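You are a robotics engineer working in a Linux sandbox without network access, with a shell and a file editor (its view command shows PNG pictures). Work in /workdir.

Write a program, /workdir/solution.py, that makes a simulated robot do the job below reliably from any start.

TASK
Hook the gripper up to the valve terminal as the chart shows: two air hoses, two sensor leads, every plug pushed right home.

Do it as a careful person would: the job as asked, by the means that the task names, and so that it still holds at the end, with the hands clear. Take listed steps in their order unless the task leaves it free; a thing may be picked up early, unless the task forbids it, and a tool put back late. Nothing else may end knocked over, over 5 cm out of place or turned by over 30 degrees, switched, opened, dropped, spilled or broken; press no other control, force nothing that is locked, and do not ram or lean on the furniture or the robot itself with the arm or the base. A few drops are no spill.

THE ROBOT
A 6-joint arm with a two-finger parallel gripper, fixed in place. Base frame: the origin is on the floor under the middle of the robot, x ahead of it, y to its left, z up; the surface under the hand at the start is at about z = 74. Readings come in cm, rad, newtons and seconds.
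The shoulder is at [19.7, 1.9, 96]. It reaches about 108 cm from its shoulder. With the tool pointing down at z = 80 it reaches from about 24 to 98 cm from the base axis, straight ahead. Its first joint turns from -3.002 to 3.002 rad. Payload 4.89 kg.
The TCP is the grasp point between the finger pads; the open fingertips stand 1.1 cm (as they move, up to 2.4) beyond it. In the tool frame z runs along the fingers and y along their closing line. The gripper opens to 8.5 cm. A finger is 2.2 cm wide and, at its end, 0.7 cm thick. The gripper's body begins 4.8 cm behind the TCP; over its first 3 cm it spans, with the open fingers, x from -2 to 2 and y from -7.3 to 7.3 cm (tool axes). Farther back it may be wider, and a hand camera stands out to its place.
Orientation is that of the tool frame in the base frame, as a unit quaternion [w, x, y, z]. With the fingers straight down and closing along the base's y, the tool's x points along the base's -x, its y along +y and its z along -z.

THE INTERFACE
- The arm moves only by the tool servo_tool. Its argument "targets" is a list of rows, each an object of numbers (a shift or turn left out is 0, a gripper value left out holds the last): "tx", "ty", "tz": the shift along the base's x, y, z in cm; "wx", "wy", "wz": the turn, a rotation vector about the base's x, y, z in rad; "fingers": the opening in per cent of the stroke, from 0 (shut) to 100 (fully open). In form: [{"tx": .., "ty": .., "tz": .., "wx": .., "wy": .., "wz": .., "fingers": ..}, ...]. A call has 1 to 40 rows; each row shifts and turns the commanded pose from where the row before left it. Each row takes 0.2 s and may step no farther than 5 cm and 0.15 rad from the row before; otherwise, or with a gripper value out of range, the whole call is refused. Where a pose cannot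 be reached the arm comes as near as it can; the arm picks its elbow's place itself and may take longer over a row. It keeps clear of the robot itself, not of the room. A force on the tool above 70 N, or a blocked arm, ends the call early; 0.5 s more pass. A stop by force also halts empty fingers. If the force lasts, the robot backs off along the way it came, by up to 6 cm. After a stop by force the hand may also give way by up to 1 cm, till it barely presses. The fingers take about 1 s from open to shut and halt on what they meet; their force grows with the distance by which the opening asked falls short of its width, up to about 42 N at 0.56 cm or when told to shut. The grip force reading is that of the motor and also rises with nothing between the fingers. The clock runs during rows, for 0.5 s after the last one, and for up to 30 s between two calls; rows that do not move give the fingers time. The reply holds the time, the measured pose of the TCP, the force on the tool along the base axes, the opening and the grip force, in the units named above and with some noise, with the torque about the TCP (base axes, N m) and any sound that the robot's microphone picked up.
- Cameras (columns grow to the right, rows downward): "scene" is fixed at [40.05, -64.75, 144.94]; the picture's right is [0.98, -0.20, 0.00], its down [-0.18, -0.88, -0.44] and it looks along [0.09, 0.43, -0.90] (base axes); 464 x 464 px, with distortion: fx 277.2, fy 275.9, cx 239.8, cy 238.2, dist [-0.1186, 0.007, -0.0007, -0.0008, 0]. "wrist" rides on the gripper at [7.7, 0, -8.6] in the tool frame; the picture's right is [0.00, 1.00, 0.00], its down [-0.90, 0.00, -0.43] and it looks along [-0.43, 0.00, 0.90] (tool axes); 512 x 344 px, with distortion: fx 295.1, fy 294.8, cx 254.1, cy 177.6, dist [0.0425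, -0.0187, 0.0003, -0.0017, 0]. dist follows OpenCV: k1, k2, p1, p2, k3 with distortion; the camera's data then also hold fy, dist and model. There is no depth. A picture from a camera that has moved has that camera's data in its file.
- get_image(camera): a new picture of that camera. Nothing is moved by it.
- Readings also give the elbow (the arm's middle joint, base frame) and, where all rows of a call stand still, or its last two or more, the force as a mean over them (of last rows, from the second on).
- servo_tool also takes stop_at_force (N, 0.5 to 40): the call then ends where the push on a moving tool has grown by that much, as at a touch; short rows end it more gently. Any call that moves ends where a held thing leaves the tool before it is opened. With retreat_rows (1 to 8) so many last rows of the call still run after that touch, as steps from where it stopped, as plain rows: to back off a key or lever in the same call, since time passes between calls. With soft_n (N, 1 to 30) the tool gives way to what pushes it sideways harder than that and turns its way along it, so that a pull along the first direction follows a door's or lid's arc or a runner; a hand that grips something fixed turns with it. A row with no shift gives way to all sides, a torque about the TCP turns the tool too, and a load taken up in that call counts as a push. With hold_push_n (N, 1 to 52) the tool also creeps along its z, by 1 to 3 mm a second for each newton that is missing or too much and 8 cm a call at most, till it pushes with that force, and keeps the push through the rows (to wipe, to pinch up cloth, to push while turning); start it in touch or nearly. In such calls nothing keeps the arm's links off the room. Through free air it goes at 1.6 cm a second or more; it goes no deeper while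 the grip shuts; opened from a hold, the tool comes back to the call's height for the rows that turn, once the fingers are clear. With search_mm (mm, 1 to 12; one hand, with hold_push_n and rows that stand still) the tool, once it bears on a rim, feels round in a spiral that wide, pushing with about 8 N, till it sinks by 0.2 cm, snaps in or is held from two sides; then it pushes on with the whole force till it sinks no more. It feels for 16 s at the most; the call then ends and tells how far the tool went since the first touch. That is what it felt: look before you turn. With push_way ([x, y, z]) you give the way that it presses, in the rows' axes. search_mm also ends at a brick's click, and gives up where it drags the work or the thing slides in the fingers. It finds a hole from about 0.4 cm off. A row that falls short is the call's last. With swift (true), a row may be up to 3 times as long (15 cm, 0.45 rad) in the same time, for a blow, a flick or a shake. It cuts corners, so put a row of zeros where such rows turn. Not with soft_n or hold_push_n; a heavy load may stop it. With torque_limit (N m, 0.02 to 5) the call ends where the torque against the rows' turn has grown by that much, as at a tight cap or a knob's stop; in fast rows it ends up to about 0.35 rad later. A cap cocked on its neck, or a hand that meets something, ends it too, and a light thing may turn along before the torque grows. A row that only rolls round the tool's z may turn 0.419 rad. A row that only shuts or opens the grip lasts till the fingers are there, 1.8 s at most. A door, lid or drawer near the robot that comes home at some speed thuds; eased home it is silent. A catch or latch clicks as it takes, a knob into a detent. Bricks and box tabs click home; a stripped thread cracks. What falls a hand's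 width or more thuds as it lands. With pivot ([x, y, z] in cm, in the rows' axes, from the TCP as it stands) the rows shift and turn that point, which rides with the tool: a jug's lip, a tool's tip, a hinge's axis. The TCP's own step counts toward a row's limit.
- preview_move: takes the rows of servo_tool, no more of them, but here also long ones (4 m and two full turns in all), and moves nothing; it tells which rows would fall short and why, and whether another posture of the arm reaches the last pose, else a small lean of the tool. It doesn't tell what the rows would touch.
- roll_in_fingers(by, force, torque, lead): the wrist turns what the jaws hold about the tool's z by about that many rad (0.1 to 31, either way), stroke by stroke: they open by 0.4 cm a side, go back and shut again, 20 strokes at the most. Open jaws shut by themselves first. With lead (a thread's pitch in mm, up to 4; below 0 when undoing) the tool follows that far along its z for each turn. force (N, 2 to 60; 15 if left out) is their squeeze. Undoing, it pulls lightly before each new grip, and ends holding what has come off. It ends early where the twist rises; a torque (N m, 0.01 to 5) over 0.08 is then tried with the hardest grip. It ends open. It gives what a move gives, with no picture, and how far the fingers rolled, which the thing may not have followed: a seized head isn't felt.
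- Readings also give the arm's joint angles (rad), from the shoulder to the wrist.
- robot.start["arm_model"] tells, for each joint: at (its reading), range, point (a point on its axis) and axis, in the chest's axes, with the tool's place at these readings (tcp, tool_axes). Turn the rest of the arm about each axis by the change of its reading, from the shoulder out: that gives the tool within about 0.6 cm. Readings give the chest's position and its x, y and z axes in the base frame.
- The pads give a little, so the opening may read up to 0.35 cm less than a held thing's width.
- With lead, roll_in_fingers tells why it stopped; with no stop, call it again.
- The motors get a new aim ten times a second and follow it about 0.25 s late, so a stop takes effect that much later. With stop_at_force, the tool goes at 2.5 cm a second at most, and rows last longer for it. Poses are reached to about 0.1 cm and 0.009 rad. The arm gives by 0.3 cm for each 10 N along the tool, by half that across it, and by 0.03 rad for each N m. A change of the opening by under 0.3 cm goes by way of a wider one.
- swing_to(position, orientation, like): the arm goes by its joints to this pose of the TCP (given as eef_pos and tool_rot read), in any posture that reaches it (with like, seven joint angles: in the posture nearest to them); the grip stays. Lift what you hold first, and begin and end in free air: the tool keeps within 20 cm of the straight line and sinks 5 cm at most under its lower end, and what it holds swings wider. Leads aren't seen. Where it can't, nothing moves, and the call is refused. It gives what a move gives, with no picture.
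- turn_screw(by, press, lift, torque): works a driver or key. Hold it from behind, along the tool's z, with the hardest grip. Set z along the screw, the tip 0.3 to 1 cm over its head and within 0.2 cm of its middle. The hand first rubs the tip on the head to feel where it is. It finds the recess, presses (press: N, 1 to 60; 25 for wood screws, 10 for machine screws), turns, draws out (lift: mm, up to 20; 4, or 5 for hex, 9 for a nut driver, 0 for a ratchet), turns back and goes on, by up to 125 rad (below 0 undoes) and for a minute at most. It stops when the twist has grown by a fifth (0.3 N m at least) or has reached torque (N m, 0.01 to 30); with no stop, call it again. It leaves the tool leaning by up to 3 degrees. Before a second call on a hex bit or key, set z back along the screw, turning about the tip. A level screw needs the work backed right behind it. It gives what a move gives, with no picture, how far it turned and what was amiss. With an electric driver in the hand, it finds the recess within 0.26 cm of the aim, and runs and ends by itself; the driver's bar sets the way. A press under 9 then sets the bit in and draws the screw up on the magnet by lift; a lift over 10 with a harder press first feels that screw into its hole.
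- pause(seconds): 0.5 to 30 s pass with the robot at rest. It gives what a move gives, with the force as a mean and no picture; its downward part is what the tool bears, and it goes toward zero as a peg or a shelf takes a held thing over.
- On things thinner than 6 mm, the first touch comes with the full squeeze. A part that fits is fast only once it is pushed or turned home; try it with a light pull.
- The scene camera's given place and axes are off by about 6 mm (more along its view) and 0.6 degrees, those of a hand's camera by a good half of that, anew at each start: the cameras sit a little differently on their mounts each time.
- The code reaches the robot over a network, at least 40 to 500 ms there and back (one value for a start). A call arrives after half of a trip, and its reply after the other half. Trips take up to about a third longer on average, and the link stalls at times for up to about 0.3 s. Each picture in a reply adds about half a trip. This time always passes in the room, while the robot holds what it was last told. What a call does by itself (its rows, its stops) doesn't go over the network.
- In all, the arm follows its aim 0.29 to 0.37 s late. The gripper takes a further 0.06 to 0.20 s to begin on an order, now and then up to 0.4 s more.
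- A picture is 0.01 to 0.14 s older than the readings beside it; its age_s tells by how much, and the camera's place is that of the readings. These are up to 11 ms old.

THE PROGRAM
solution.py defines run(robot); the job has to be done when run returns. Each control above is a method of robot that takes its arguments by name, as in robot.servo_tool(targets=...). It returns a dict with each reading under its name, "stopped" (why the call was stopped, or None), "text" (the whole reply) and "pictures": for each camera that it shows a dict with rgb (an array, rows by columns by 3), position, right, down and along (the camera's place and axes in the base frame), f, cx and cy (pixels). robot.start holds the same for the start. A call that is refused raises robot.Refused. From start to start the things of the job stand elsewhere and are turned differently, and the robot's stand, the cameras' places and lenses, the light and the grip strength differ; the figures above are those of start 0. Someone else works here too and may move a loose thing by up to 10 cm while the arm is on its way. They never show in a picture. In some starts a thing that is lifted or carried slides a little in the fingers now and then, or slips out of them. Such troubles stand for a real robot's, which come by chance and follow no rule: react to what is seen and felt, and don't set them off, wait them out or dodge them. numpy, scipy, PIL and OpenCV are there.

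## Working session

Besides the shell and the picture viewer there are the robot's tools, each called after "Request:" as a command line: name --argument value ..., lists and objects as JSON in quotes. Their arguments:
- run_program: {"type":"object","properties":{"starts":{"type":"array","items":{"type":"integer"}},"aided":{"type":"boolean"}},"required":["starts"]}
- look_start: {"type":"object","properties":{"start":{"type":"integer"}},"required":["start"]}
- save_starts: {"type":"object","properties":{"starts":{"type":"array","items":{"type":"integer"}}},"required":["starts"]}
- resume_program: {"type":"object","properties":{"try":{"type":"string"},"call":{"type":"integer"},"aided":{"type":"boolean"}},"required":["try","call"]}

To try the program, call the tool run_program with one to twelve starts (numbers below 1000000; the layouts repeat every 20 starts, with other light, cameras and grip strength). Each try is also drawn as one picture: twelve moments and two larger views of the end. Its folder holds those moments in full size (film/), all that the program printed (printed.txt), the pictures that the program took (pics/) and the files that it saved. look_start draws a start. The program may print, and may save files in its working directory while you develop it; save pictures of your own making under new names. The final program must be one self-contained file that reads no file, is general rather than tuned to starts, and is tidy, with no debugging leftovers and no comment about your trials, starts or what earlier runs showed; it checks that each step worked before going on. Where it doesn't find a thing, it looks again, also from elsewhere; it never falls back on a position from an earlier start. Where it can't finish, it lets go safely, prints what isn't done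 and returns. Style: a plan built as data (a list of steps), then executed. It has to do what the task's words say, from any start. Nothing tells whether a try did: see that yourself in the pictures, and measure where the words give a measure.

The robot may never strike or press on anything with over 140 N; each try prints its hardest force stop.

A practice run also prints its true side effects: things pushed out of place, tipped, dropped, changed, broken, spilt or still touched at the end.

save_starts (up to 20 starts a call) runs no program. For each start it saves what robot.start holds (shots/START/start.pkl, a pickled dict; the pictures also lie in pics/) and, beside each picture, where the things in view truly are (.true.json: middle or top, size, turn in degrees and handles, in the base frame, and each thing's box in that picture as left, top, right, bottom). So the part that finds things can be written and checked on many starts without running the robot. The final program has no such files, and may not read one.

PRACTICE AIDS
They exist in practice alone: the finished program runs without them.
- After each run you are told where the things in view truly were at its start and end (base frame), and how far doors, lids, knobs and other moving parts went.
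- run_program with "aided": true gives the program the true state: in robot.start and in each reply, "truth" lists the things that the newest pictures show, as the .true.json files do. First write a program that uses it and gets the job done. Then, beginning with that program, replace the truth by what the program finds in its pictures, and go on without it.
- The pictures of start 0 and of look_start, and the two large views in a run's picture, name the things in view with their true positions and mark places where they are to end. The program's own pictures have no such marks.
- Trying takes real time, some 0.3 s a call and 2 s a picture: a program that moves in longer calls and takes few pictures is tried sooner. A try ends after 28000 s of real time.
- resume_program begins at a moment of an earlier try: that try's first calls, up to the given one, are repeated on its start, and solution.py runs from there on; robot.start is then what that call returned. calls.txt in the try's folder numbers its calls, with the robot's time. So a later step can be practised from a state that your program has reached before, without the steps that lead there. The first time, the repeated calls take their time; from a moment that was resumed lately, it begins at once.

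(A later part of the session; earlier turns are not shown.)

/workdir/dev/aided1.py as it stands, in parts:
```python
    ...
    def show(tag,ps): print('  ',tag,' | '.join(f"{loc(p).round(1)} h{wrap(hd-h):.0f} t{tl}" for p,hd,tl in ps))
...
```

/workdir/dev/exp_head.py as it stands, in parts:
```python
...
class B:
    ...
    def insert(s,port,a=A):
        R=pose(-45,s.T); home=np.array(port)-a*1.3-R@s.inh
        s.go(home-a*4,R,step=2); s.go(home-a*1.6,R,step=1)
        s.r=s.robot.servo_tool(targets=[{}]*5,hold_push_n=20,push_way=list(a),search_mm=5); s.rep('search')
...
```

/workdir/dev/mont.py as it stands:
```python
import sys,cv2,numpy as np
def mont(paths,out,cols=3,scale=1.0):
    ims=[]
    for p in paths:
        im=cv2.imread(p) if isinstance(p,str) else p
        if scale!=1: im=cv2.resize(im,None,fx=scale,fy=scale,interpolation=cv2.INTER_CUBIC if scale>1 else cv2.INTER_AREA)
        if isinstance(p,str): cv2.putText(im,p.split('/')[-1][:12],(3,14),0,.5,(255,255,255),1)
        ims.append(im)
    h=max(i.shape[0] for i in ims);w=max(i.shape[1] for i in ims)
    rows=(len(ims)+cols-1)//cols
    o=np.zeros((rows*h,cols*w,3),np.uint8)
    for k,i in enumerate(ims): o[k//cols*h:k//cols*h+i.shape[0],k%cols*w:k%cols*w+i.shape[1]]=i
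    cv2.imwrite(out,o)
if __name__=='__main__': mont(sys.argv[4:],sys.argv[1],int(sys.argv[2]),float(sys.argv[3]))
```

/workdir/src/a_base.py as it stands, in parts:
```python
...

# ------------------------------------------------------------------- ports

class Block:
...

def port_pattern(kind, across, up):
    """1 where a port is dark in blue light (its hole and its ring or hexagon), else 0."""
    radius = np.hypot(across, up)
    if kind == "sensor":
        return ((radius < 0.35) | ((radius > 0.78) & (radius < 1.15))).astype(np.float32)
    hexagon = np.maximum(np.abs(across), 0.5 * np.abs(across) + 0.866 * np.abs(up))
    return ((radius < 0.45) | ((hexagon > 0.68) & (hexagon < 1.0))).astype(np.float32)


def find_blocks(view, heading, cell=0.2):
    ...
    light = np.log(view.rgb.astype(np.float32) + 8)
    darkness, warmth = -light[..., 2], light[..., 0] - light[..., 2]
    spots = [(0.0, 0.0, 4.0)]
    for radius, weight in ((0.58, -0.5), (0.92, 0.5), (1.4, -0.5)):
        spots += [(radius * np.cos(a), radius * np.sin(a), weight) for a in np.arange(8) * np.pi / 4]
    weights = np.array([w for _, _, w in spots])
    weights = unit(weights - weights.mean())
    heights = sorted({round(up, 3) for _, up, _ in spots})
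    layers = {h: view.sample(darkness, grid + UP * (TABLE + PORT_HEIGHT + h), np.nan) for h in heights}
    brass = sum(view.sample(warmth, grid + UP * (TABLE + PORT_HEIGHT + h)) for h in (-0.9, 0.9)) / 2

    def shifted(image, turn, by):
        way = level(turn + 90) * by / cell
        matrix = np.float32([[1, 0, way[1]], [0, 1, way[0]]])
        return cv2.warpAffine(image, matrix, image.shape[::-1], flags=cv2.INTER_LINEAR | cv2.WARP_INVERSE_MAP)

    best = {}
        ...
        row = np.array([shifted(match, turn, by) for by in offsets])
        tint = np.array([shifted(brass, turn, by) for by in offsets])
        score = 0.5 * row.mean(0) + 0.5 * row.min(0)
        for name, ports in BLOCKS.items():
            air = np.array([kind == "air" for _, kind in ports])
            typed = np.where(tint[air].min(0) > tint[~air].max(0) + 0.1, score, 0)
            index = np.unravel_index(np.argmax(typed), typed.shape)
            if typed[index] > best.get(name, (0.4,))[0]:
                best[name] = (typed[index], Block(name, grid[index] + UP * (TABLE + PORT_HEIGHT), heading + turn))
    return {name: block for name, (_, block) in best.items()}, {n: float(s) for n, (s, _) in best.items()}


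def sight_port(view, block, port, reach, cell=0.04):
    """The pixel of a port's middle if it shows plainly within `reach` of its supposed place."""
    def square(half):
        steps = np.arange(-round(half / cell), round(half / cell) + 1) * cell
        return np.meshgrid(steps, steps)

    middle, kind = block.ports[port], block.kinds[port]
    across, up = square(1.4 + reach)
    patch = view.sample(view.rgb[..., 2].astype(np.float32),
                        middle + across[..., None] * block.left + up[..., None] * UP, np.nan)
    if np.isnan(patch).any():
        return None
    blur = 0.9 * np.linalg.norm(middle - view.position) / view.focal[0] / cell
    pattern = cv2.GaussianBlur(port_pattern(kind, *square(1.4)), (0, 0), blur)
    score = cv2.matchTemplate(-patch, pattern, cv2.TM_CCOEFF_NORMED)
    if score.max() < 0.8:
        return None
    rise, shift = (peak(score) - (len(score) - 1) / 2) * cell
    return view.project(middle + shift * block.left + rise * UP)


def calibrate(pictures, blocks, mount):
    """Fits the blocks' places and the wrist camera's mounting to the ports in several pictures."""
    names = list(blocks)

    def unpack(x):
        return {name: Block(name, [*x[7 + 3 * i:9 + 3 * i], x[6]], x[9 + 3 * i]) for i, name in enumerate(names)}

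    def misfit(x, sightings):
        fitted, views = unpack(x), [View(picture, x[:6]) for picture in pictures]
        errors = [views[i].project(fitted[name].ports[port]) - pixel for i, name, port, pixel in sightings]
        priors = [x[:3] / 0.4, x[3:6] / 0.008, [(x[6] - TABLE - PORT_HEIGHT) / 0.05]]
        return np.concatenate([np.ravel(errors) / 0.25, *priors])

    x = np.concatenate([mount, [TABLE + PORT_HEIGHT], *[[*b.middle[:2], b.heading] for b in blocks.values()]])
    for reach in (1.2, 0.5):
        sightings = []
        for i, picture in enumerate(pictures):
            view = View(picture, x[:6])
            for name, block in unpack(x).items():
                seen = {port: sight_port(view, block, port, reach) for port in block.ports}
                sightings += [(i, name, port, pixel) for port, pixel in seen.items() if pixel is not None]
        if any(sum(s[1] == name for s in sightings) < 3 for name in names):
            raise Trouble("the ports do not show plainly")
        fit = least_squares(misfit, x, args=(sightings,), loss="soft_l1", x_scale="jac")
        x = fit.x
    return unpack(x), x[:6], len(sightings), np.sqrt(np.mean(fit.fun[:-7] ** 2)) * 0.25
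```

View /workdir/v/a.png

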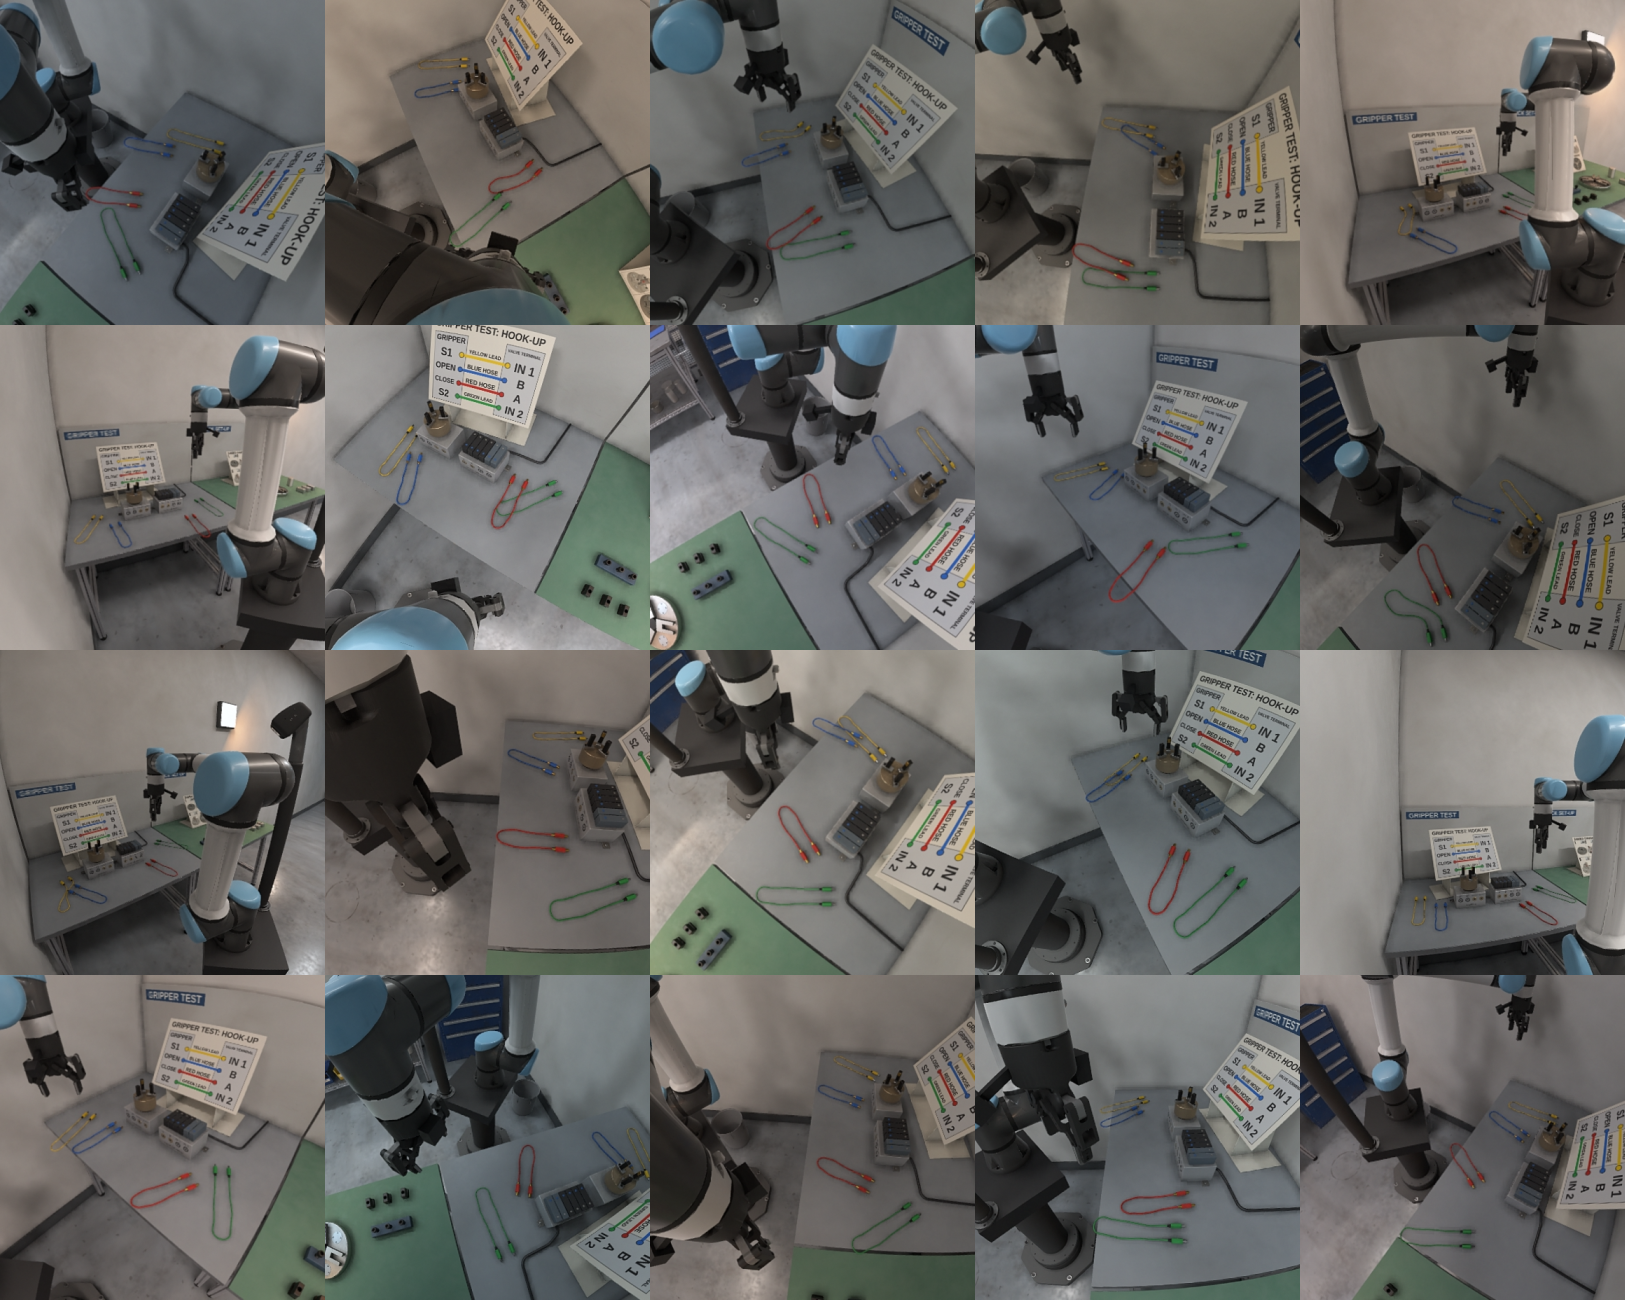

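```bash
cd /workdir && mkdir -p old && cp src/a_base.py old/a_base_v1.py && cp src/c_arm.py old/c_arm_v1.py && rm src/*.py && cat > src/a_head.py <<'E'
"""Hooks the gripper up to the valve terminal: two air hoses and two sensor leads.

The wrist camera finds the ports and the plugs. Each plug is picked from the table, pushed into
its port and tried with a light pull. A plug that the hand cannot get at is first towed into the
open by its cable. Lengths are in cm and angles in degrees; heights count from the table top.
"""

import itertools

import cv2
import numpy as np
from scipy import ndimage
from scipy.optimize import least_squares
from scipy.spatial.transform import Rotation

# The chart: each lead's colour and the two ports that it joins.
CHART = {
    "red": ("CLOSE", "A"),
    "blue": ("OPEN", "B"),
    "yellow": ("S1", "IN 1"),
    "green": ("S2", "IN 2"),
}

# Each step is a method of Job with its arguments.
PLAN = [
    ("survey",),
    ("connect", "red"),
    ("connect", "blue"),
    ("connect", "yellow"),
    ("connect", "green"),
    ("inspect",),
]

# The port faces, each read from left to right.
BLOCKS = {
    "gripper": (("S1", "sensor"), ("S2", "sensor"), ("OPEN", "air"), ("CLOSE", "air")),
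    "terminal": (("A", "air"), ("B", "air"), ("IN 1", "sensor"), ("IN 2", "sensor")),
}
PORT_PITCH = 3.6
PORT_HEIGHT = 4.5

# Hue and saturation of each lead, seen against the grey of the table.
COLOURS = {"red": (3, 1.2), "blue": (-141, 0.8), "yellow": (46, 1.05), "green": (127, 0.7)}

PLUG_LENGTH = 3.0
PLUG_RADIUS = 0.75
PLUG_REST = 0.68
BOOT_LENGTH = 1.0
PIN_LENGTH = 1.3

# What the hand keeps away from, in the bench frame: (x from, to), (y from, to), top.
FIXTURES = np.array([
    (0.0, 11.0, -18.0, 18.0, 7.8),     # both blocks
    (4.5, 9.5, -21.0, 21.0, 1.5),      # their lugs
    (1.0, 11.0, -17.5, -3.0, 13.0),    # the valves
    (1.5, 11.0, 5.5, 15.0, 20.0),      # the gripper's cylinder and jaws
])
KEEP_OUT = np.array([
    (-4.2, 0.0, -16.7, 16.7, 5.5),     # plugs in their ports
    (10.0, 60.0, -35.0, 35.0, 45.0),   # the chart and the supply cable
    (-40.0, 60.0, 49.0, 90.0, 90.0),   # the wall
])

TABLE = 74.0
UP = np.array([0.0, 0.0, 1.0])

# The hand: its stroke, its shut fingers' reach beyond the TCP and its camera.
STROKE = 8.5
FINGER_REACH = 2.38
FINGER_HALF_WIDTH = 1.1
FINGER_THICKNESS = 0.7
CAMERA_AT = np.array([7.7, 0.0, -8.6])
CAMERA_LEAN = 25.4

# How a plug is held: the lean keeps the wrist off the gripper's jaws as the plug goes in.
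GRASP_LEAN = 13.0
GRASP_BEHIND = 0.35
PLUG_OPENING = 2.6
CABLE_OPENING = 1.6


class Trouble(Exception):
    """A step did not work out."""


E
cat > src/b_geom.py <<'E'
# ---------------------------------------------------------------- geometry

def level(heading):
    """The level unit vector of a heading."""
    return np.array([np.cos(np.radians(heading)), np.sin(np.radians(heading)), 0.0])


def heading_of(vector):
    return float(np.degrees(np.arctan2(vector[1], vector[0])))


def wrap(angle):
    return (angle + 180.0) % 360.0 - 180.0


def unit(vectors):
    return vectors / np.maximum(np.linalg.norm(vectors, axis=-1, keepdims=True), 1e-9)


def distance(a, b):
    return float(np.linalg.norm(a - b))


def ramp(values, low, high):
    """0 at `low`, 1 at `high` and level beyond them."""
    return np.clip((values - low) / (high - low), 0.0, 1.0)


def level_axes(heading):
    return np.column_stack([level(heading), level(heading + 90), UP])


def tool_axes(heading, lean):
    """Fingers down and leaning toward the heading, the camera behind them."""
    ahead, c, s = level(heading), np.cos(np.radians(lean)), np.sin(np.radians(lean))
    return np.column_stack([-c * ahead - s * UP, level(heading + 90), s * ahead - c * UP])


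def aimed_at(point, heading, lean, away):
    """The tool's position that puts a point in the middle of the wrist picture."""
    sight = tool_axes(heading, lean + CAMERA_LEAN)[:, 2]
    return point - away * sight - tool_axes(heading, lean) @ CAMERA_AT


def peak(score):
    """Row and column of a map's maximum, to a fraction of a cell."""
    index = np.unravel_index(np.argmax(score), score.shape)
    place = np.array(index, float)
    for axis, line in enumerate((score[:, index[1]], score[index[0]])):
        i = index[axis]
        if 0 < i < len(line) - 1:
            bend = line[i - 1] - 2 * line[i] + line[i + 1]
            place[axis] += 0.5 * (line[i - 1] - line[i + 1]) / min(bend, -1e-9)
    return place


class Frame:
    """Level axes on the table top, given by their origin and heading in the base frame."""

    def __init__(self, x=0.0, y=0.0, heading=0.0):
        self.origin, self.axes = np.array([x, y, TABLE]), level_axes(heading)

    def point(self, in_base):
        return (np.asarray(in_base, float) - self.origin) @ self.axes

    def to_base(self, way):
        return self.axes @ way


class View:
    """A picture with its camera; `mount` corrects the camera's given place and axes."""

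    def __init__(self, picture, frame, mount=np.zeros(6)):
        self.picture = picture
        self.rgb = picture["rgb"]
        self.hidden = np.zeros(self.rgb.shape[:2], bool)
        given = np.array([picture["right"], picture["down"], picture["along"]], float) @ frame.axes
        self.position = frame.point(picture["position"]) + mount[:3] @ given
        self.axes = Rotation.from_rotvec(mount[3:]).as_matrix() @ given
        self.focal = np.array([picture["f"], picture.get("fy", picture["f"])])
        self.middle = np.array([picture["cx"], picture["cy"]])
        self.dist = np.asarray(picture.get("dist", np.zeros(5)), float)

    def project(self, points):
        """Pixels of points; far outside the picture for those that it cannot show."""
        local = (np.asarray(points) - self.position) @ self.axes.T
        depth = np.maximum(local[..., 2], 1e-3)
        x, y = local[..., 0] / depth, local[..., 1] / depth
        r2 = x * x + y * y
        k1, k2, p1, p2, k3 = self.dist
        radial = 1 + r2 * (k1 + r2 * (k2 + r2 * k3))
        bent = np.stack([x * radial + 2 * p1 * x * y + p2 * (r2 + 2 * x * x),
                         y * radial + p1 * (r2 + 2 * y * y) + 2 * p2 * x * y], -1)
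        return np.where((r2 < 2.2)[..., None], bent * self.focal + self.middle, -1e3)

    def rays(self, pixels):
        if len(pixels) == 0:
            return np.zeros((0, 3))
        matrix = np.array([[self.focal[0], 0, self.middle[0]], [0, self.focal[1], self.middle[1]], [0, 0, 1]])
        flat = cv2.undistortPoints(np.asarray(pixels, float).reshape(-1, 1, 2), matrix, self.dist)[:, 0]
        return unit(np.column_stack([flat, np.ones(len(flat))]) @ self.axes)

    def on_table(self, pixels):
        rays = self.rays(pixels)
        return self.position - rays * (self.position[2] / np.minimum(rays[:, 2], -1e-3))[:, None]

    def sample(self, image, points, outside=0.0):
        """An image's values at an array of points."""
        pixels = self.project(points).astype(np.float32).reshape(-1, points.shape[-2], 2)
        values = cv2.remap(image, pixels, None, cv2.INTER_LINEAR,
                           borderMode=cv2.BORDER_CONSTANT, borderValue=(outside,) * 4)
        return values.reshape(points.shape[:-1] + image.shape[2:])

    @functools.cached_property
    def cover(self):
        """How fully each lead's colour covers each pixel; NaN where the fingers hide it."""
        light = cv2.GaussianBlur(self.rgb.astype(np.float32), (0, 0), 0.5)
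        rows, columns = light.shape[:2]
        light /= np.median(light[:2 * rows // 3, columns // 4:-columns // 4], axis=(0, 1)) + 1e-3
        red, green, blue = cv2.split(light)
        u, v = red - 0.5 * (green + blue), 0.866 * (green - blue)
        hue, saturation = np.degrees(np.arctan2(v, u)), np.hypot(u, v) / (light.mean(-1) + 0.15)
        layers = {name: ramp(saturation, 0.2, 0.75 * full) * ramp(np.abs(wrap(hue - own)), 22, 14)
                  for name, (own, full) in COLOURS.items()}
        layers["yellow"] *= ramp(hue, 39.5, 43.0)  # brass is a little redder
        cover = np.dstack(list(layers.values())).astype(np.float32)
        cover[self.hidden] = np.nan
        return cover


E
sed -i 's/^import itertools/import functools\nimport itertools/' src/a_head.py
python - <<'E'
s=open('/workdir/old/a_base_v1.py').read()
s=s[s.index('# ------------------------------------------------------------------- ports'):]
s=s.replace('UP * (TABLE + PORT_HEIGHT + h)','UP * (PORT_HEIGHT + h)').replace('UP * (TABLE + PORT_HEIGHT)','UP * PORT_HEIGHT')
s=s.replace('(x[6] - TABLE - PORT_HEIGHT)','(x[6] - PORT_HEIGHT)').replace('[TABLE + PORT_HEIGHT]','[PORT_HEIGHT]')
s=s.replace(", {n: float(s) for n, (s, _) in best.items()}","")
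s=s.replace("def calibrate(pictures, blocks, mount):","def calibrate(pictures, frame, blocks):").replace("View(picture, x[:6])","View(picture, frame, x[:6])").replace("np.concatenate([mount, [PORT","np.concatenate([np.zeros(6), [PORT")
s=s.replace("""        fit = least_squares(misfit, x, args=(sightings,), loss="soft_l1", x_scale="jac")
        x = fit.x
    return unpack(x), x[:6], len(sightings), np.sqrt(np.mean(fit.fun[:-7] ** 2)) * 0.25
""","""        x = least_squares(misfit, x, args=(sightings,), loss="soft_l1", x_scale="jac").x
    if np.median(np.abs(misfit(x, sightings))) > 2:
        raise Trouble("the pictures of the ports do not agree")
    return unpack(x), x[:6]
""")
s=s.replace("np.linalg.norm(middle - view.position)","distance(middle, view.position)")
s=s.replace('''def port_pattern''','''def bench_bearing(view):
    """The heading from the base toward the leads' colours in a picture, or None."""
    bearings = []
    for layer in np.moveaxis(view.cover, -1, 0):
        places = view.on_table(np.argwhere(layer > 0.5)[:, ::-1])
        places = places[(places[:, 0] > 0) & (np.linalg.norm(places, axis=1) < 105)]
        if len(places) >= 10:
            bearings.append(heading_of(np.median(places, axis=0)))
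    return (min(bearings) + max(bearings)) / 2 if len(bearings) > 1 else None


def port_pattern''')
open('/workdir/src/c_ports.py','w').write(s+"\n\n")
E
cat > src/d_leads.py <<'E'
# ------------------------------------------------------------------- leads

class Plug:
    """A plug's body: its middle, the heading of its pin and the angle by which the pin rises."""

    def __init__(self, colour, middle, heading, rise=0.0):
        self.colour, self.middle = colour, np.array(middle, float)
        self.heading, self.rise = float(wrap(heading)), float(rise)
        self.way = np.cos(np.radians(rise)) * level(heading) + np.sin(np.radians(rise)) * UP

    def ahead(self, length):
        return self.middle + length * self.way

    def reversed(self):
        return Plug(self.colour, self.middle, self.heading + 180, -self.rise)

    def settled(self):
        """The plug flat on the table, if that is how it seems to lie."""
        if self.middle[2] > PLUG_REST + 0.22 or abs(self.rise) > 10:
            return self
        return Plug(self.colour, [*self.middle[:2], PLUG_REST], self.heading)

    def beyond_outline(self, eye, rays):
        """How far each ray passes outside the body; below zero for rays that meet it."""
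        across = np.cross(rays, self.way)
        sine = np.maximum(np.linalg.norm(across, axis=1), 0.3)
        cosine, offset = rays @ self.way, eye - self.middle
        aside = np.abs(across @ offset) / sine
        along = (offset @ self.way - cosine * (rays @ offset)) / sine
        end_face = np.abs(cosine) * np.sqrt(np.maximum(PLUG_RADIUS ** 2 - aside ** 2, 0.01))
        return np.maximum(aside - PLUG_RADIUS, np.abs(along) - sine * PLUG_LENGTH / 2 - end_face)

    def surroundings(self, view):
        """The rays round the body, their cover by its colour, and how far no other hides it."""
        half = int(3.0 * view.focal[0] / distance(self.middle, view.position))
        steps = np.arange(-half, half + 1, 1 + half // 35)
        pixels = np.rint(view.project(self.middle)).astype(int) + np.dstack(np.meshgrid(steps, steps)).reshape(-1, 2)
        pixels = pixels[np.all((pixels >= 0) & (pixels < view.rgb.shape[1::-1]), axis=1)]
        pixels = pixels[~view.hidden[pixels[:, 1], pixels[:, 0]]]
        cover = view.cover[pixels[:, 1], pixels[:, 0]]
        own = cover[:, list(COLOURS).index(self.colour)]
        return view.rays(pixels), own, ramp(cover.sum(axis=1) - own, 0.5, 0.1)

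    def likeness(self, view):
        """Near 1 if a picture shows this body with little of its colour round it; NaN if hidden."""
        rays, own, bare = self.surroundings(view)
        beyond = self.beyond_outline(view.position, rays)
        inside, ring = bare * (beyond < -0.1), (beyond > 0.15) & (beyond < 0.6)
        if inside.sum() < 0.8 * (view.focal[0] / distance(self.middle, view.position)) ** 2 / 4 or not ring.any():
            return np.nan
        return float(np.average(own, weights=inside) - 1.5 * own[ring].mean())

    def fitted(self, views):
        """The pose nearby whose outline agrees best with the pictures."""
        data = [(view.position, *self.surroundings(view)) for view in views]
        first = np.array([*self.middle, self.heading, self.rise])
        leeway = np.array([1.0, 1.0, 0.5, 20.0, 8.0])

        def misfit(x):
            plug = Plug(self.colour, x[:3], *x[3:])
            errors = [bare * (ramp(plug.beyond_outline(eye, rays), 0.16, -0.16) - own) for eye, rays, own, bare in data]
            return np.concatenate([*errors, 0.5 * (x - first) / leeway])

        x = least_squares(misfit, first, loss="soft_l1", f_scale=0.5, x_scale=leeway, max_nfev=25).x
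        return Plug(self.colour, x[:3], *x[3:])


class Scan:
    """The space over a part of the table, filled where several pictures agree on a lead."""

    CELL = np.array([0.2, 0.2, 0.5])
    LOW, HIGH = np.array([-24.0, -22.0, 0.25]), np.array([18.0, 22.0, 8.0])

    def __init__(self, views, centre):
        self.views = views
        self.corner = np.array([*centre[:2], 0.0]) + self.LOW
        counts = np.ceil((self.HIGH - self.LOW) / self.CELL).astype(int)
        grid = self.corner + np.moveaxis(np.indices(counts), 0, -1) * self.CELL
        covers = np.array([view.sample(view.cover, grid.swapaxes(0, 2), np.nan).swapaxes(0, 2) for view in views])
        seen = np.isfinite(covers).sum(axis=0)
        self.mean = np.where(seen > 1, np.nansum(covers, axis=0) / np.maximum(seen, 1), 0).astype(np.float32)
        self.solid = np.where(seen > 1, np.fmin.reduce(covers), 0)
        self.points = {colour: grid[self.solid[..., i] > 0.2] for i, colour in enumerate(COLOURS)}

    def filled(self, colour, points):
        """How surely a colour fills the space at each point."""
        cells = np.moveaxis((points - self.corner) / self.CELL, -1, 0).copy()
        cells[2] = np.maximum(cells[2], 0)
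        return ndimage.map_coordinates(self.solid[..., list(COLOURS).index(colour)], cells, order=1)

    def plugs(self, colour):
        """The plugs of a colour, the plainest first."""
        found = []
        for guess in self.thick_places(colour):
            if any(distance(guess.middle, plug.middle) < 1.3 for _, plug in found):
                continue
            plug = guess.fitted(self.views).fitted(self.views)
            likeness = [value for value in map(plug.likeness, self.views) if np.isfinite(value)]
            twice = any(distance(plug.middle, other.middle) < 1.3 for _, other in found)
            if len(likeness) > 1 and min(likeness) > 0.45 and plug.middle[2] > 0.2 and not twice:
                found.append((np.mean(likeness), max(plug, plug.reversed(), key=self.cable_behind).settled()))
        return [plug for _, plug in sorted(found, key=lambda entry: -entry[0])]

    def thick_places(self, colour):
        """Rough poses where a colour forms a patch of a plug's size."""
        own = self.mean[..., 1:13, list(COLOURS).index(colour)]
        evidence = own - ramp(self.mean[..., 1:13, :].sum(axis=-1), 1, 0)
        offsets = (np.moveaxis(np.indices((25, 25, 1)), 0, -1)[:, :, 0] - [12, 12, 0]) * self.CELL
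        headings, scores = np.arange(0, 180, 15), []
        for heading in headings:
            along, aside, _ = np.moveaxis(np.abs(offsets @ level_axes(heading)), -1, 0)
            beyond = np.maximum(along - PLUG_LENGTH / 2, aside - PLUG_RADIUS)
            inside, ring = np.float32(beyond < -0.1), np.float32((beyond > 0.2) & (beyond < 0.7))
            scores.append(cv2.filter2D(evidence, -1, inside / inside.sum()) - cv2.filter2D(own, -1, ring / ring.sum()))
        score, turn = np.max(scores, axis=0), np.argmax(scores, axis=0)
        cells = np.argwhere((score > 0.15) & (score == ndimage.maximum_filter(score, (9, 9, 7))))
        cells = sorted(map(tuple, cells), key=lambda cell: -score[cell])[:6]
        return [Plug(colour, self.corner + np.add(cell, [0, 0, 1]) * self.CELL, headings[turn[cell]]) for cell in cells]

    def cable_behind(self, plug):
        """How plainly a cable leaves the plug's rear end."""
        lengths = PLUG_LENGTH / 2 + BOOT_LENGTH + np.arange(0.1, 1.4, 0.2)
        spread = np.array(list(itertools.product([0], (-0.3, 0, 0.3), (-0.5, 0, 0.4)))) @ level_axes(plug.heading).T
        points = np.array([plug.ahead(-length) for length in lengths])[:, None] + spread
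        return float(self.filled(plug.colour, points).max(axis=1).mean())

    def trace(self, plug, length=26):
        """Points on the plug's cable, 1 cm apart, from its boot as far as it can be followed."""
        points, heading = [plug.ahead(-PLUG_LENGTH / 2 - BOOT_LENGTH)], plug.heading + 180
        turns, rises = np.arange(-48, 49, 4), np.arange(-0.8, 0.81, 0.2)
        lost = 0
        while len(points) <= length and lost < 3:
            ways = np.array([[level(heading + turn) + rise * UP for rise in rises] for turn in turns])
            probes = points[-1] + ways[..., None, :] * np.array([0.5, 1.0, 1.0, 1.5, 2.0])[:, None]
            filled = self.filled(plug.colour, probes).mean(axis=-1)
            score = filled - (turns[:, None] / 150) ** 2 - 0.1 * np.abs(rises) - 0.05 * (probes[..., 1, 2] < 0.1)
            best = np.unravel_index(np.argmax(score), score.shape)
            lost = lost + 1 if filled[best] < 0.12 else 0
            heading += turns[best[0]]
            points.append(np.maximum(points[-1] + ways[best], [-np.inf, -np.inf, 0.2]))
        return np.array(points[:len(points) - lost])

    def clutter(self, colour, own_line):
        """Points of all leads, but for those of one colour that lie along a line."""
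        own = self.points[colour]
        gaps = np.linalg.norm((own[:, None] - own_line)[..., :2], axis=-1).min(axis=1, initial=np.inf)
        return np.concatenate([own[gaps > 0.75], *(p for name, p in self.points.items() if name != colour)])


E
cat > dev/build.sh <<'E'
#!/bin/bash
cd /workdir; cat src/*.py > dev/core.py; cat dev/core.py "$@" > solution.py
E
chmod +x dev/build.sh; cat src/*.py > dev/core.py
cat > dev/t8.py <<'E'
import sys,pickle,time; sys.path.insert(0,'dev')
from core import *
from mont import mont
def hide(v): v.hidden[215:,:165]=True; v.hidden[215:,345:]=True; return v
errs=[]; ims=[]
for s in (0,2,7):
    L=pickle.load(open(f'runs/008_start{s}/log.pkl','rb')); fr=Frame(*L['O'][:2],L['h'])
    S=[x for x in L['shots'] if x['tag'].startswith('near')]
    for i in range(0,len(S),3):
        vs=[hide(View(x['pic'],fr,L['mount'])) for x in S[i:i+3]]; c=S[i]['tag'].split()[1]
        ctr=np.mean([fr.point(x['pos']) for x in S[i:i+3]],0)
        t0=time.time(); sc=Scan(vs,ctr); t1=time.time(); ps=sc.plugs(c); t2=time.time()
        T=[t for t in S[i]['truth'] if t['name']==c+' plug']
        out=[]
        for p in ps:
            t=min(T,key=lambda t:distance(fr.point(t['centre']),p.middle)); raw=p.fitted(vs)
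            e=(p.middle-fr.point(t['centre']))@level_axes(p.heading)
            out.append(f"{e.round(2)} dh{(p.heading+L['h']-t['yaw'])%180-90:.0f} z{raw.middle[2]:.2f} r{raw.rise:.0f} L{min(p.likeness(v) for v in vs):.2f} cb{sc.cable_behind(p):.2f}/{sc.cable_behind(p.reversed()):.2f} n{len(sc.trace(p))}")
        print(s,S[i]['tag'][5:],len(T),' | '.join(out))
print(t1-t0,t2-t1)
E
python dev/t8.py
```

```text
0 red CLOSE 2 [-0.11 -0.04 -0.02] dh0 z0.54 r1 L0.97 cb0.90/0.00 n13 | [-0.13  0.01 -0.02] dh1 z0.55 r2 L0.97 cb0.89/0.00 n15
0 red A 2 [-0.23  0.06 -0.02] dh0 z0.66 r-1 L0.96 cb0.92/0.00 n19
0 blue B 2 [-0.12 -0.1  -0.23] dh-1 z0.47 r13 L0.96 cb0.83/0.00 n11 | [-0.16 -0.05 -0.22] dh1 z0.48 r12 L0.96 cb0.80/0.00 n13
0 blue OPEN 2 [-0.27 -0.07 -0.02] dh2 z0.51 r4 L0.96 cb0.86/0.00 n18
0 yellow IN 1 2 [-0.15 -0.06 -0.06] dh-1 z0.54 r11 L0.99 cb0.86/0.00 n11 | [-0.12 -0.04 -0.09] dh1 z0.51 r10 L0.99 cb0.86/0.00 n12
0 yellow S1 2 [-0.21  0.02  0.08] dh-2 z0.66 r-7 L0.98 cb0.84/0.00 n19
2 red CLOSE 2 [-0.22 -0.08 -0.02] dh1 z0.65 r3 L0.96 cb0.89/0.00 n12 | [-0.22 -0.06 -0.02] dh1 z0.65 r3 L0.96 cb0.88/0.00 n14
2 red A 2 [-0.22 -0.08 -0.02] dh-2 z0.76 r0 L0.96 cb0.90/0.00 n20
2 blue B 2 [-0.13 -0.08 -0.09] dh-2 z0.61 r15 L0.97 cb0.74/0.00 n11 | [-0.12 -0.09 -0.13] dh0 z0.57 r15 L0.97 cb0.80/0.00 n12
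2 blue OPEN 2 [-0.27 -0.06 -0.02] dh1 z0.63 r1 L0.96 cb0.84/0.00 n18
2 yellow IN 1 2 [-0.26 -0.02  0.08] dh0 z0.52 r-6 L0.98 cb0.88/0.00 n10 | [-0.23 -0.09 -0.04] dh-2 z0.56 r-15 L0.98 cb0.77/0.00 n12
2 yellow S1 2 [-0.34  0.    0.08] dh-1 z0.61 r-2 L0.98 cb0.85/0.00 n19
2 green S2 2 [-0.12 -0.04 -0.13] dh2 z0.47 r16 L0.96 cb0.45/0.00 n11 | [-0.18 -0.09 -0.14] dh0 z0.46 r16 L0.97 cb0.46/0.00 n11
2 green IN 2 2 [-0.22 -0.03  0.08] dh-2 z0.54 r7 L0.95 cb0.75/0.00 n19
7 red CLOSE 2 [-0.28  0.01 -0.08] dh-0 z0.62 r14 L0.97 cb0.77/0.00 n12 | [-0.27 -0.01 -0.12] dh2 z0.58 r14 L0.97 cb0.70/0.00 n11
7 red A 2 [-0.25 -0.13 -0.02] dh-2 z0.68 r9 L0.95 cb0.88/0.00 n20
7 blue B 2 [-0.22  0.02 -0.2 ] dh-3 z0.50 r15 L0.96 cb0.68/0.00 n13 | [-0.22 -0.07 -0.23] dh-0 z0.47 r16 L0.96 cb0.74/0.00 n12
7 blue OPEN 2 [-0.24  0.04 -0.02] dh2 z0.43 r9 L0.93 cb0.73/0.00 n20
7 yellow IN 1 2 [-0.22 -0.   -0.13] dh-1 z0.47 r11 L0.98 cb0.81/0.00 n12 | [-0.26  0.02 -0.12] dh-3 z0.48 r13 L0.98 cb0.72/0.00 n13
7 yellow S1 2 [-0.3   0.09 -0.14] dh3 z0.46 r11 L0.97 cb0.70/0.00 n18
7 green S2 2 [-0.23 -0.01 -0.26] dh2 z0.34 r16 L0.95 cb0.43/0.00 n13 | [-0.19 -0.02 -0.34] dh5 z0.26 r15 L0.93 cb0.49/0.00 n16
7 green IN 2 2 [-0.31 -0.05  0.08] dh-3 z0.44 r9 L0.92 cb0.73/0.00 n18
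0.291853666305542 0.600898265838623
```

```bash
cd /workdir && python - <<'E'
p='/workdir/src/d_leads.py'; s=open(p).read()
s=s.replace("def beyond_outline(self, eye, rays):","def beyond_outline(self, eye, rays, length=PLUG_LENGTH, radius=PLUG_RADIUS):")
s=s.replace("np.maximum(PLUG_RADIUS ** 2 - aside ** 2, 0.01)","np.maximum(radius ** 2 - aside ** 2, 0.01)").replace("np.maximum(aside - PLUG_RADIUS, np.abs(along) - sine * PLUG_LENGTH / 2 - end_face)","np.maximum(aside - radius, np.abs(along) - sine * length / 2 - end_face)")
s=s.replace("""        first = np.array([*self.middle, self.heading, self.rise])
        leeway = np.array([1.0, 1.0, 0.5, 20.0, 8.0])
""","""        first = np.array([*self.middle, self.heading, self.rise, PLUG_LENGTH, PLUG_RADIUS])
        leeway = np.array([1.0, 1.0, 0.5, 20.0, 8.0, 0.1, 0.04])
""")
s=s.replace("""            plug = Plug(self.colour, x[:3], *x[3:])
            errors = [bare * (ramp(plug.beyond_outline(eye, rays), 0.16, -0.16) - own) for eye, rays, own, bare in data]
""","""            plug = Plug(self.colour, x[:3], *x[3:5])
            errors = [bare * (ramp(plug.beyond_outline(eye, rays, *x[5:]), 0.16, -0.16) - own)
                      for eye, rays, own, bare in data]
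""").replace("        return Plug(self.colour, x[:3], *x[3:])","        global LASTX; LASTX=x\n        return Plug(self.colour, x[:3], *x[3:5])")
open(p,'w').write(s)
E
cat src/*.py > dev/core.py; sed -i 's/ L{min/ sz{core.LASTX[5:].round(2)} L{min/; s/^from core import \*/import core\nfrom core import */' dev/t8.py; python dev/t8.py | cut -c1-90
```

```text
0 red CLOSE 2 [-0.13  0.02 -0.02] dh-2 z0.60 r-6 sz[2.86 0.76] L0.97 cb0.88/0.00 n15 | [-0
0 red A 2 [-0.22  0.06 -0.02] dh2 z0.69 r-8 sz[2.87 0.76] L0.96 cb0.96/0.00 n19
0 blue B 2 [-0.16 -0.1  -0.02] dh0 z0.56 r-2 sz[2.73 0.77] L0.94 cb0.89/0.00 n11 | [-0.18 
0 blue OPEN 2 [-0.27 -0.04 -0.02] dh3 z0.63 r9 sz[2.82 0.76] L0.96 cb0.88/0.00 n18
0 yellow IN 1 2 [-0.16 -0.06  0.08] dh0 z0.59 r-1 sz[2.84 0.74] L0.98 cb0.91/0.00 n11 | [-
0 yellow S1 2 [-0.21  0.04  0.17] dh-3 z0.77 r-12 sz[2.91 0.72] L0.98 cb0.72/0.00 n19
2 red CLOSE 2 [-0.22 -0.08 -0.02] dh-0 z0.71 r-6 sz[2.84 0.75] L0.96 cb0.89/0.00 n12 | [-0
2 red A 2 [-0.23 -0.1   0.09] dh-3 z0.79 r13 sz[2.91 0.75] L0.99 cb0.87/0.00 n20
2 blue B 2 [-0.17 -0.09 -0.02] dh-0 z0.73 r-2 sz[2.7  0.76] L0.93 cb0.84/0.00 n11 | [-0.17
2 blue OPEN 2 [-0.26 -0.02 -0.02] dh2 z0.78 r4 sz[2.83 0.74] L0.96 cb0.84/0.00 n18
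2 yellow IN 1 2 [-0.27 -0.02  0.02] dh0 z0.62 r-11 sz[2.9  0.74] L0.98 cb0.83/0.00 n10 | [
2 yellow S1 2 [-0.34  0.02  0.08] dh-1 z0.66 r-1 sz[3.03 0.71] L0.98 cb0.84/0.00 n19
2 green S2 2 [-0.24 -0.09  0.08] dh0 z0.68 r-6 sz[2.79 0.68] L0.94 cb0.73/0.00 n11 | [-0.1
2 green IN 2 2 [-0.28 -0.08  0.08] dh0 z0.80 r-1 sz[2.9  0.68] L0.95 cb0.72/0.00 n19
7 red CLOSE 2 [-0.31  0.01 -0.02] dh1 z0.67 r-4 sz[2.81 0.76] L0.95 cb0.84/0.00 n12 | [-0.
7 red A 2 [-0.26 -0.15  0.05] dh-3 z0.75 r12 sz[2.89 0.75] L0.98 cb0.86/0.00 n20
7 blue B 2 [-0.26  0.   -0.02] dh1 z0.64 r-2 sz[2.67 0.76] L0.91 cb0.84/0.00 n13 | [-0.26 
7 blue OPEN 2 [-0.3   0.06 -0.02] dh-0 z0.59 r-3 sz[2.74 0.75] L0.93 cb0.82/0.00 n20
7 yellow IN 1 2 [-0.22 -0.    0.08] dh0 z0.52 r-4 sz[2.83 0.74] L0.97 cb0.80/0.00 n12 | [-
7 yellow S1 2 [-0.31  0.11 -0.06] dh3 z0.54 r11 sz[3.01 0.7 ] L0.97 cb0.74/0.00 n18
7 green S2 2 [-0.3   0.01  0.08] dh-1 z0.60 r-7 sz[2.81 0.67] L0.93 cb0.68/0.00 n13 | [-0.
7 green IN 2 2 [-0.37 -0.11  0.08] dh-1 z0.70 r-1 sz[2.91 0.67] L0.94 cb0.75/0.00 n18
0.35013294219970703 0.8555548191070557
```

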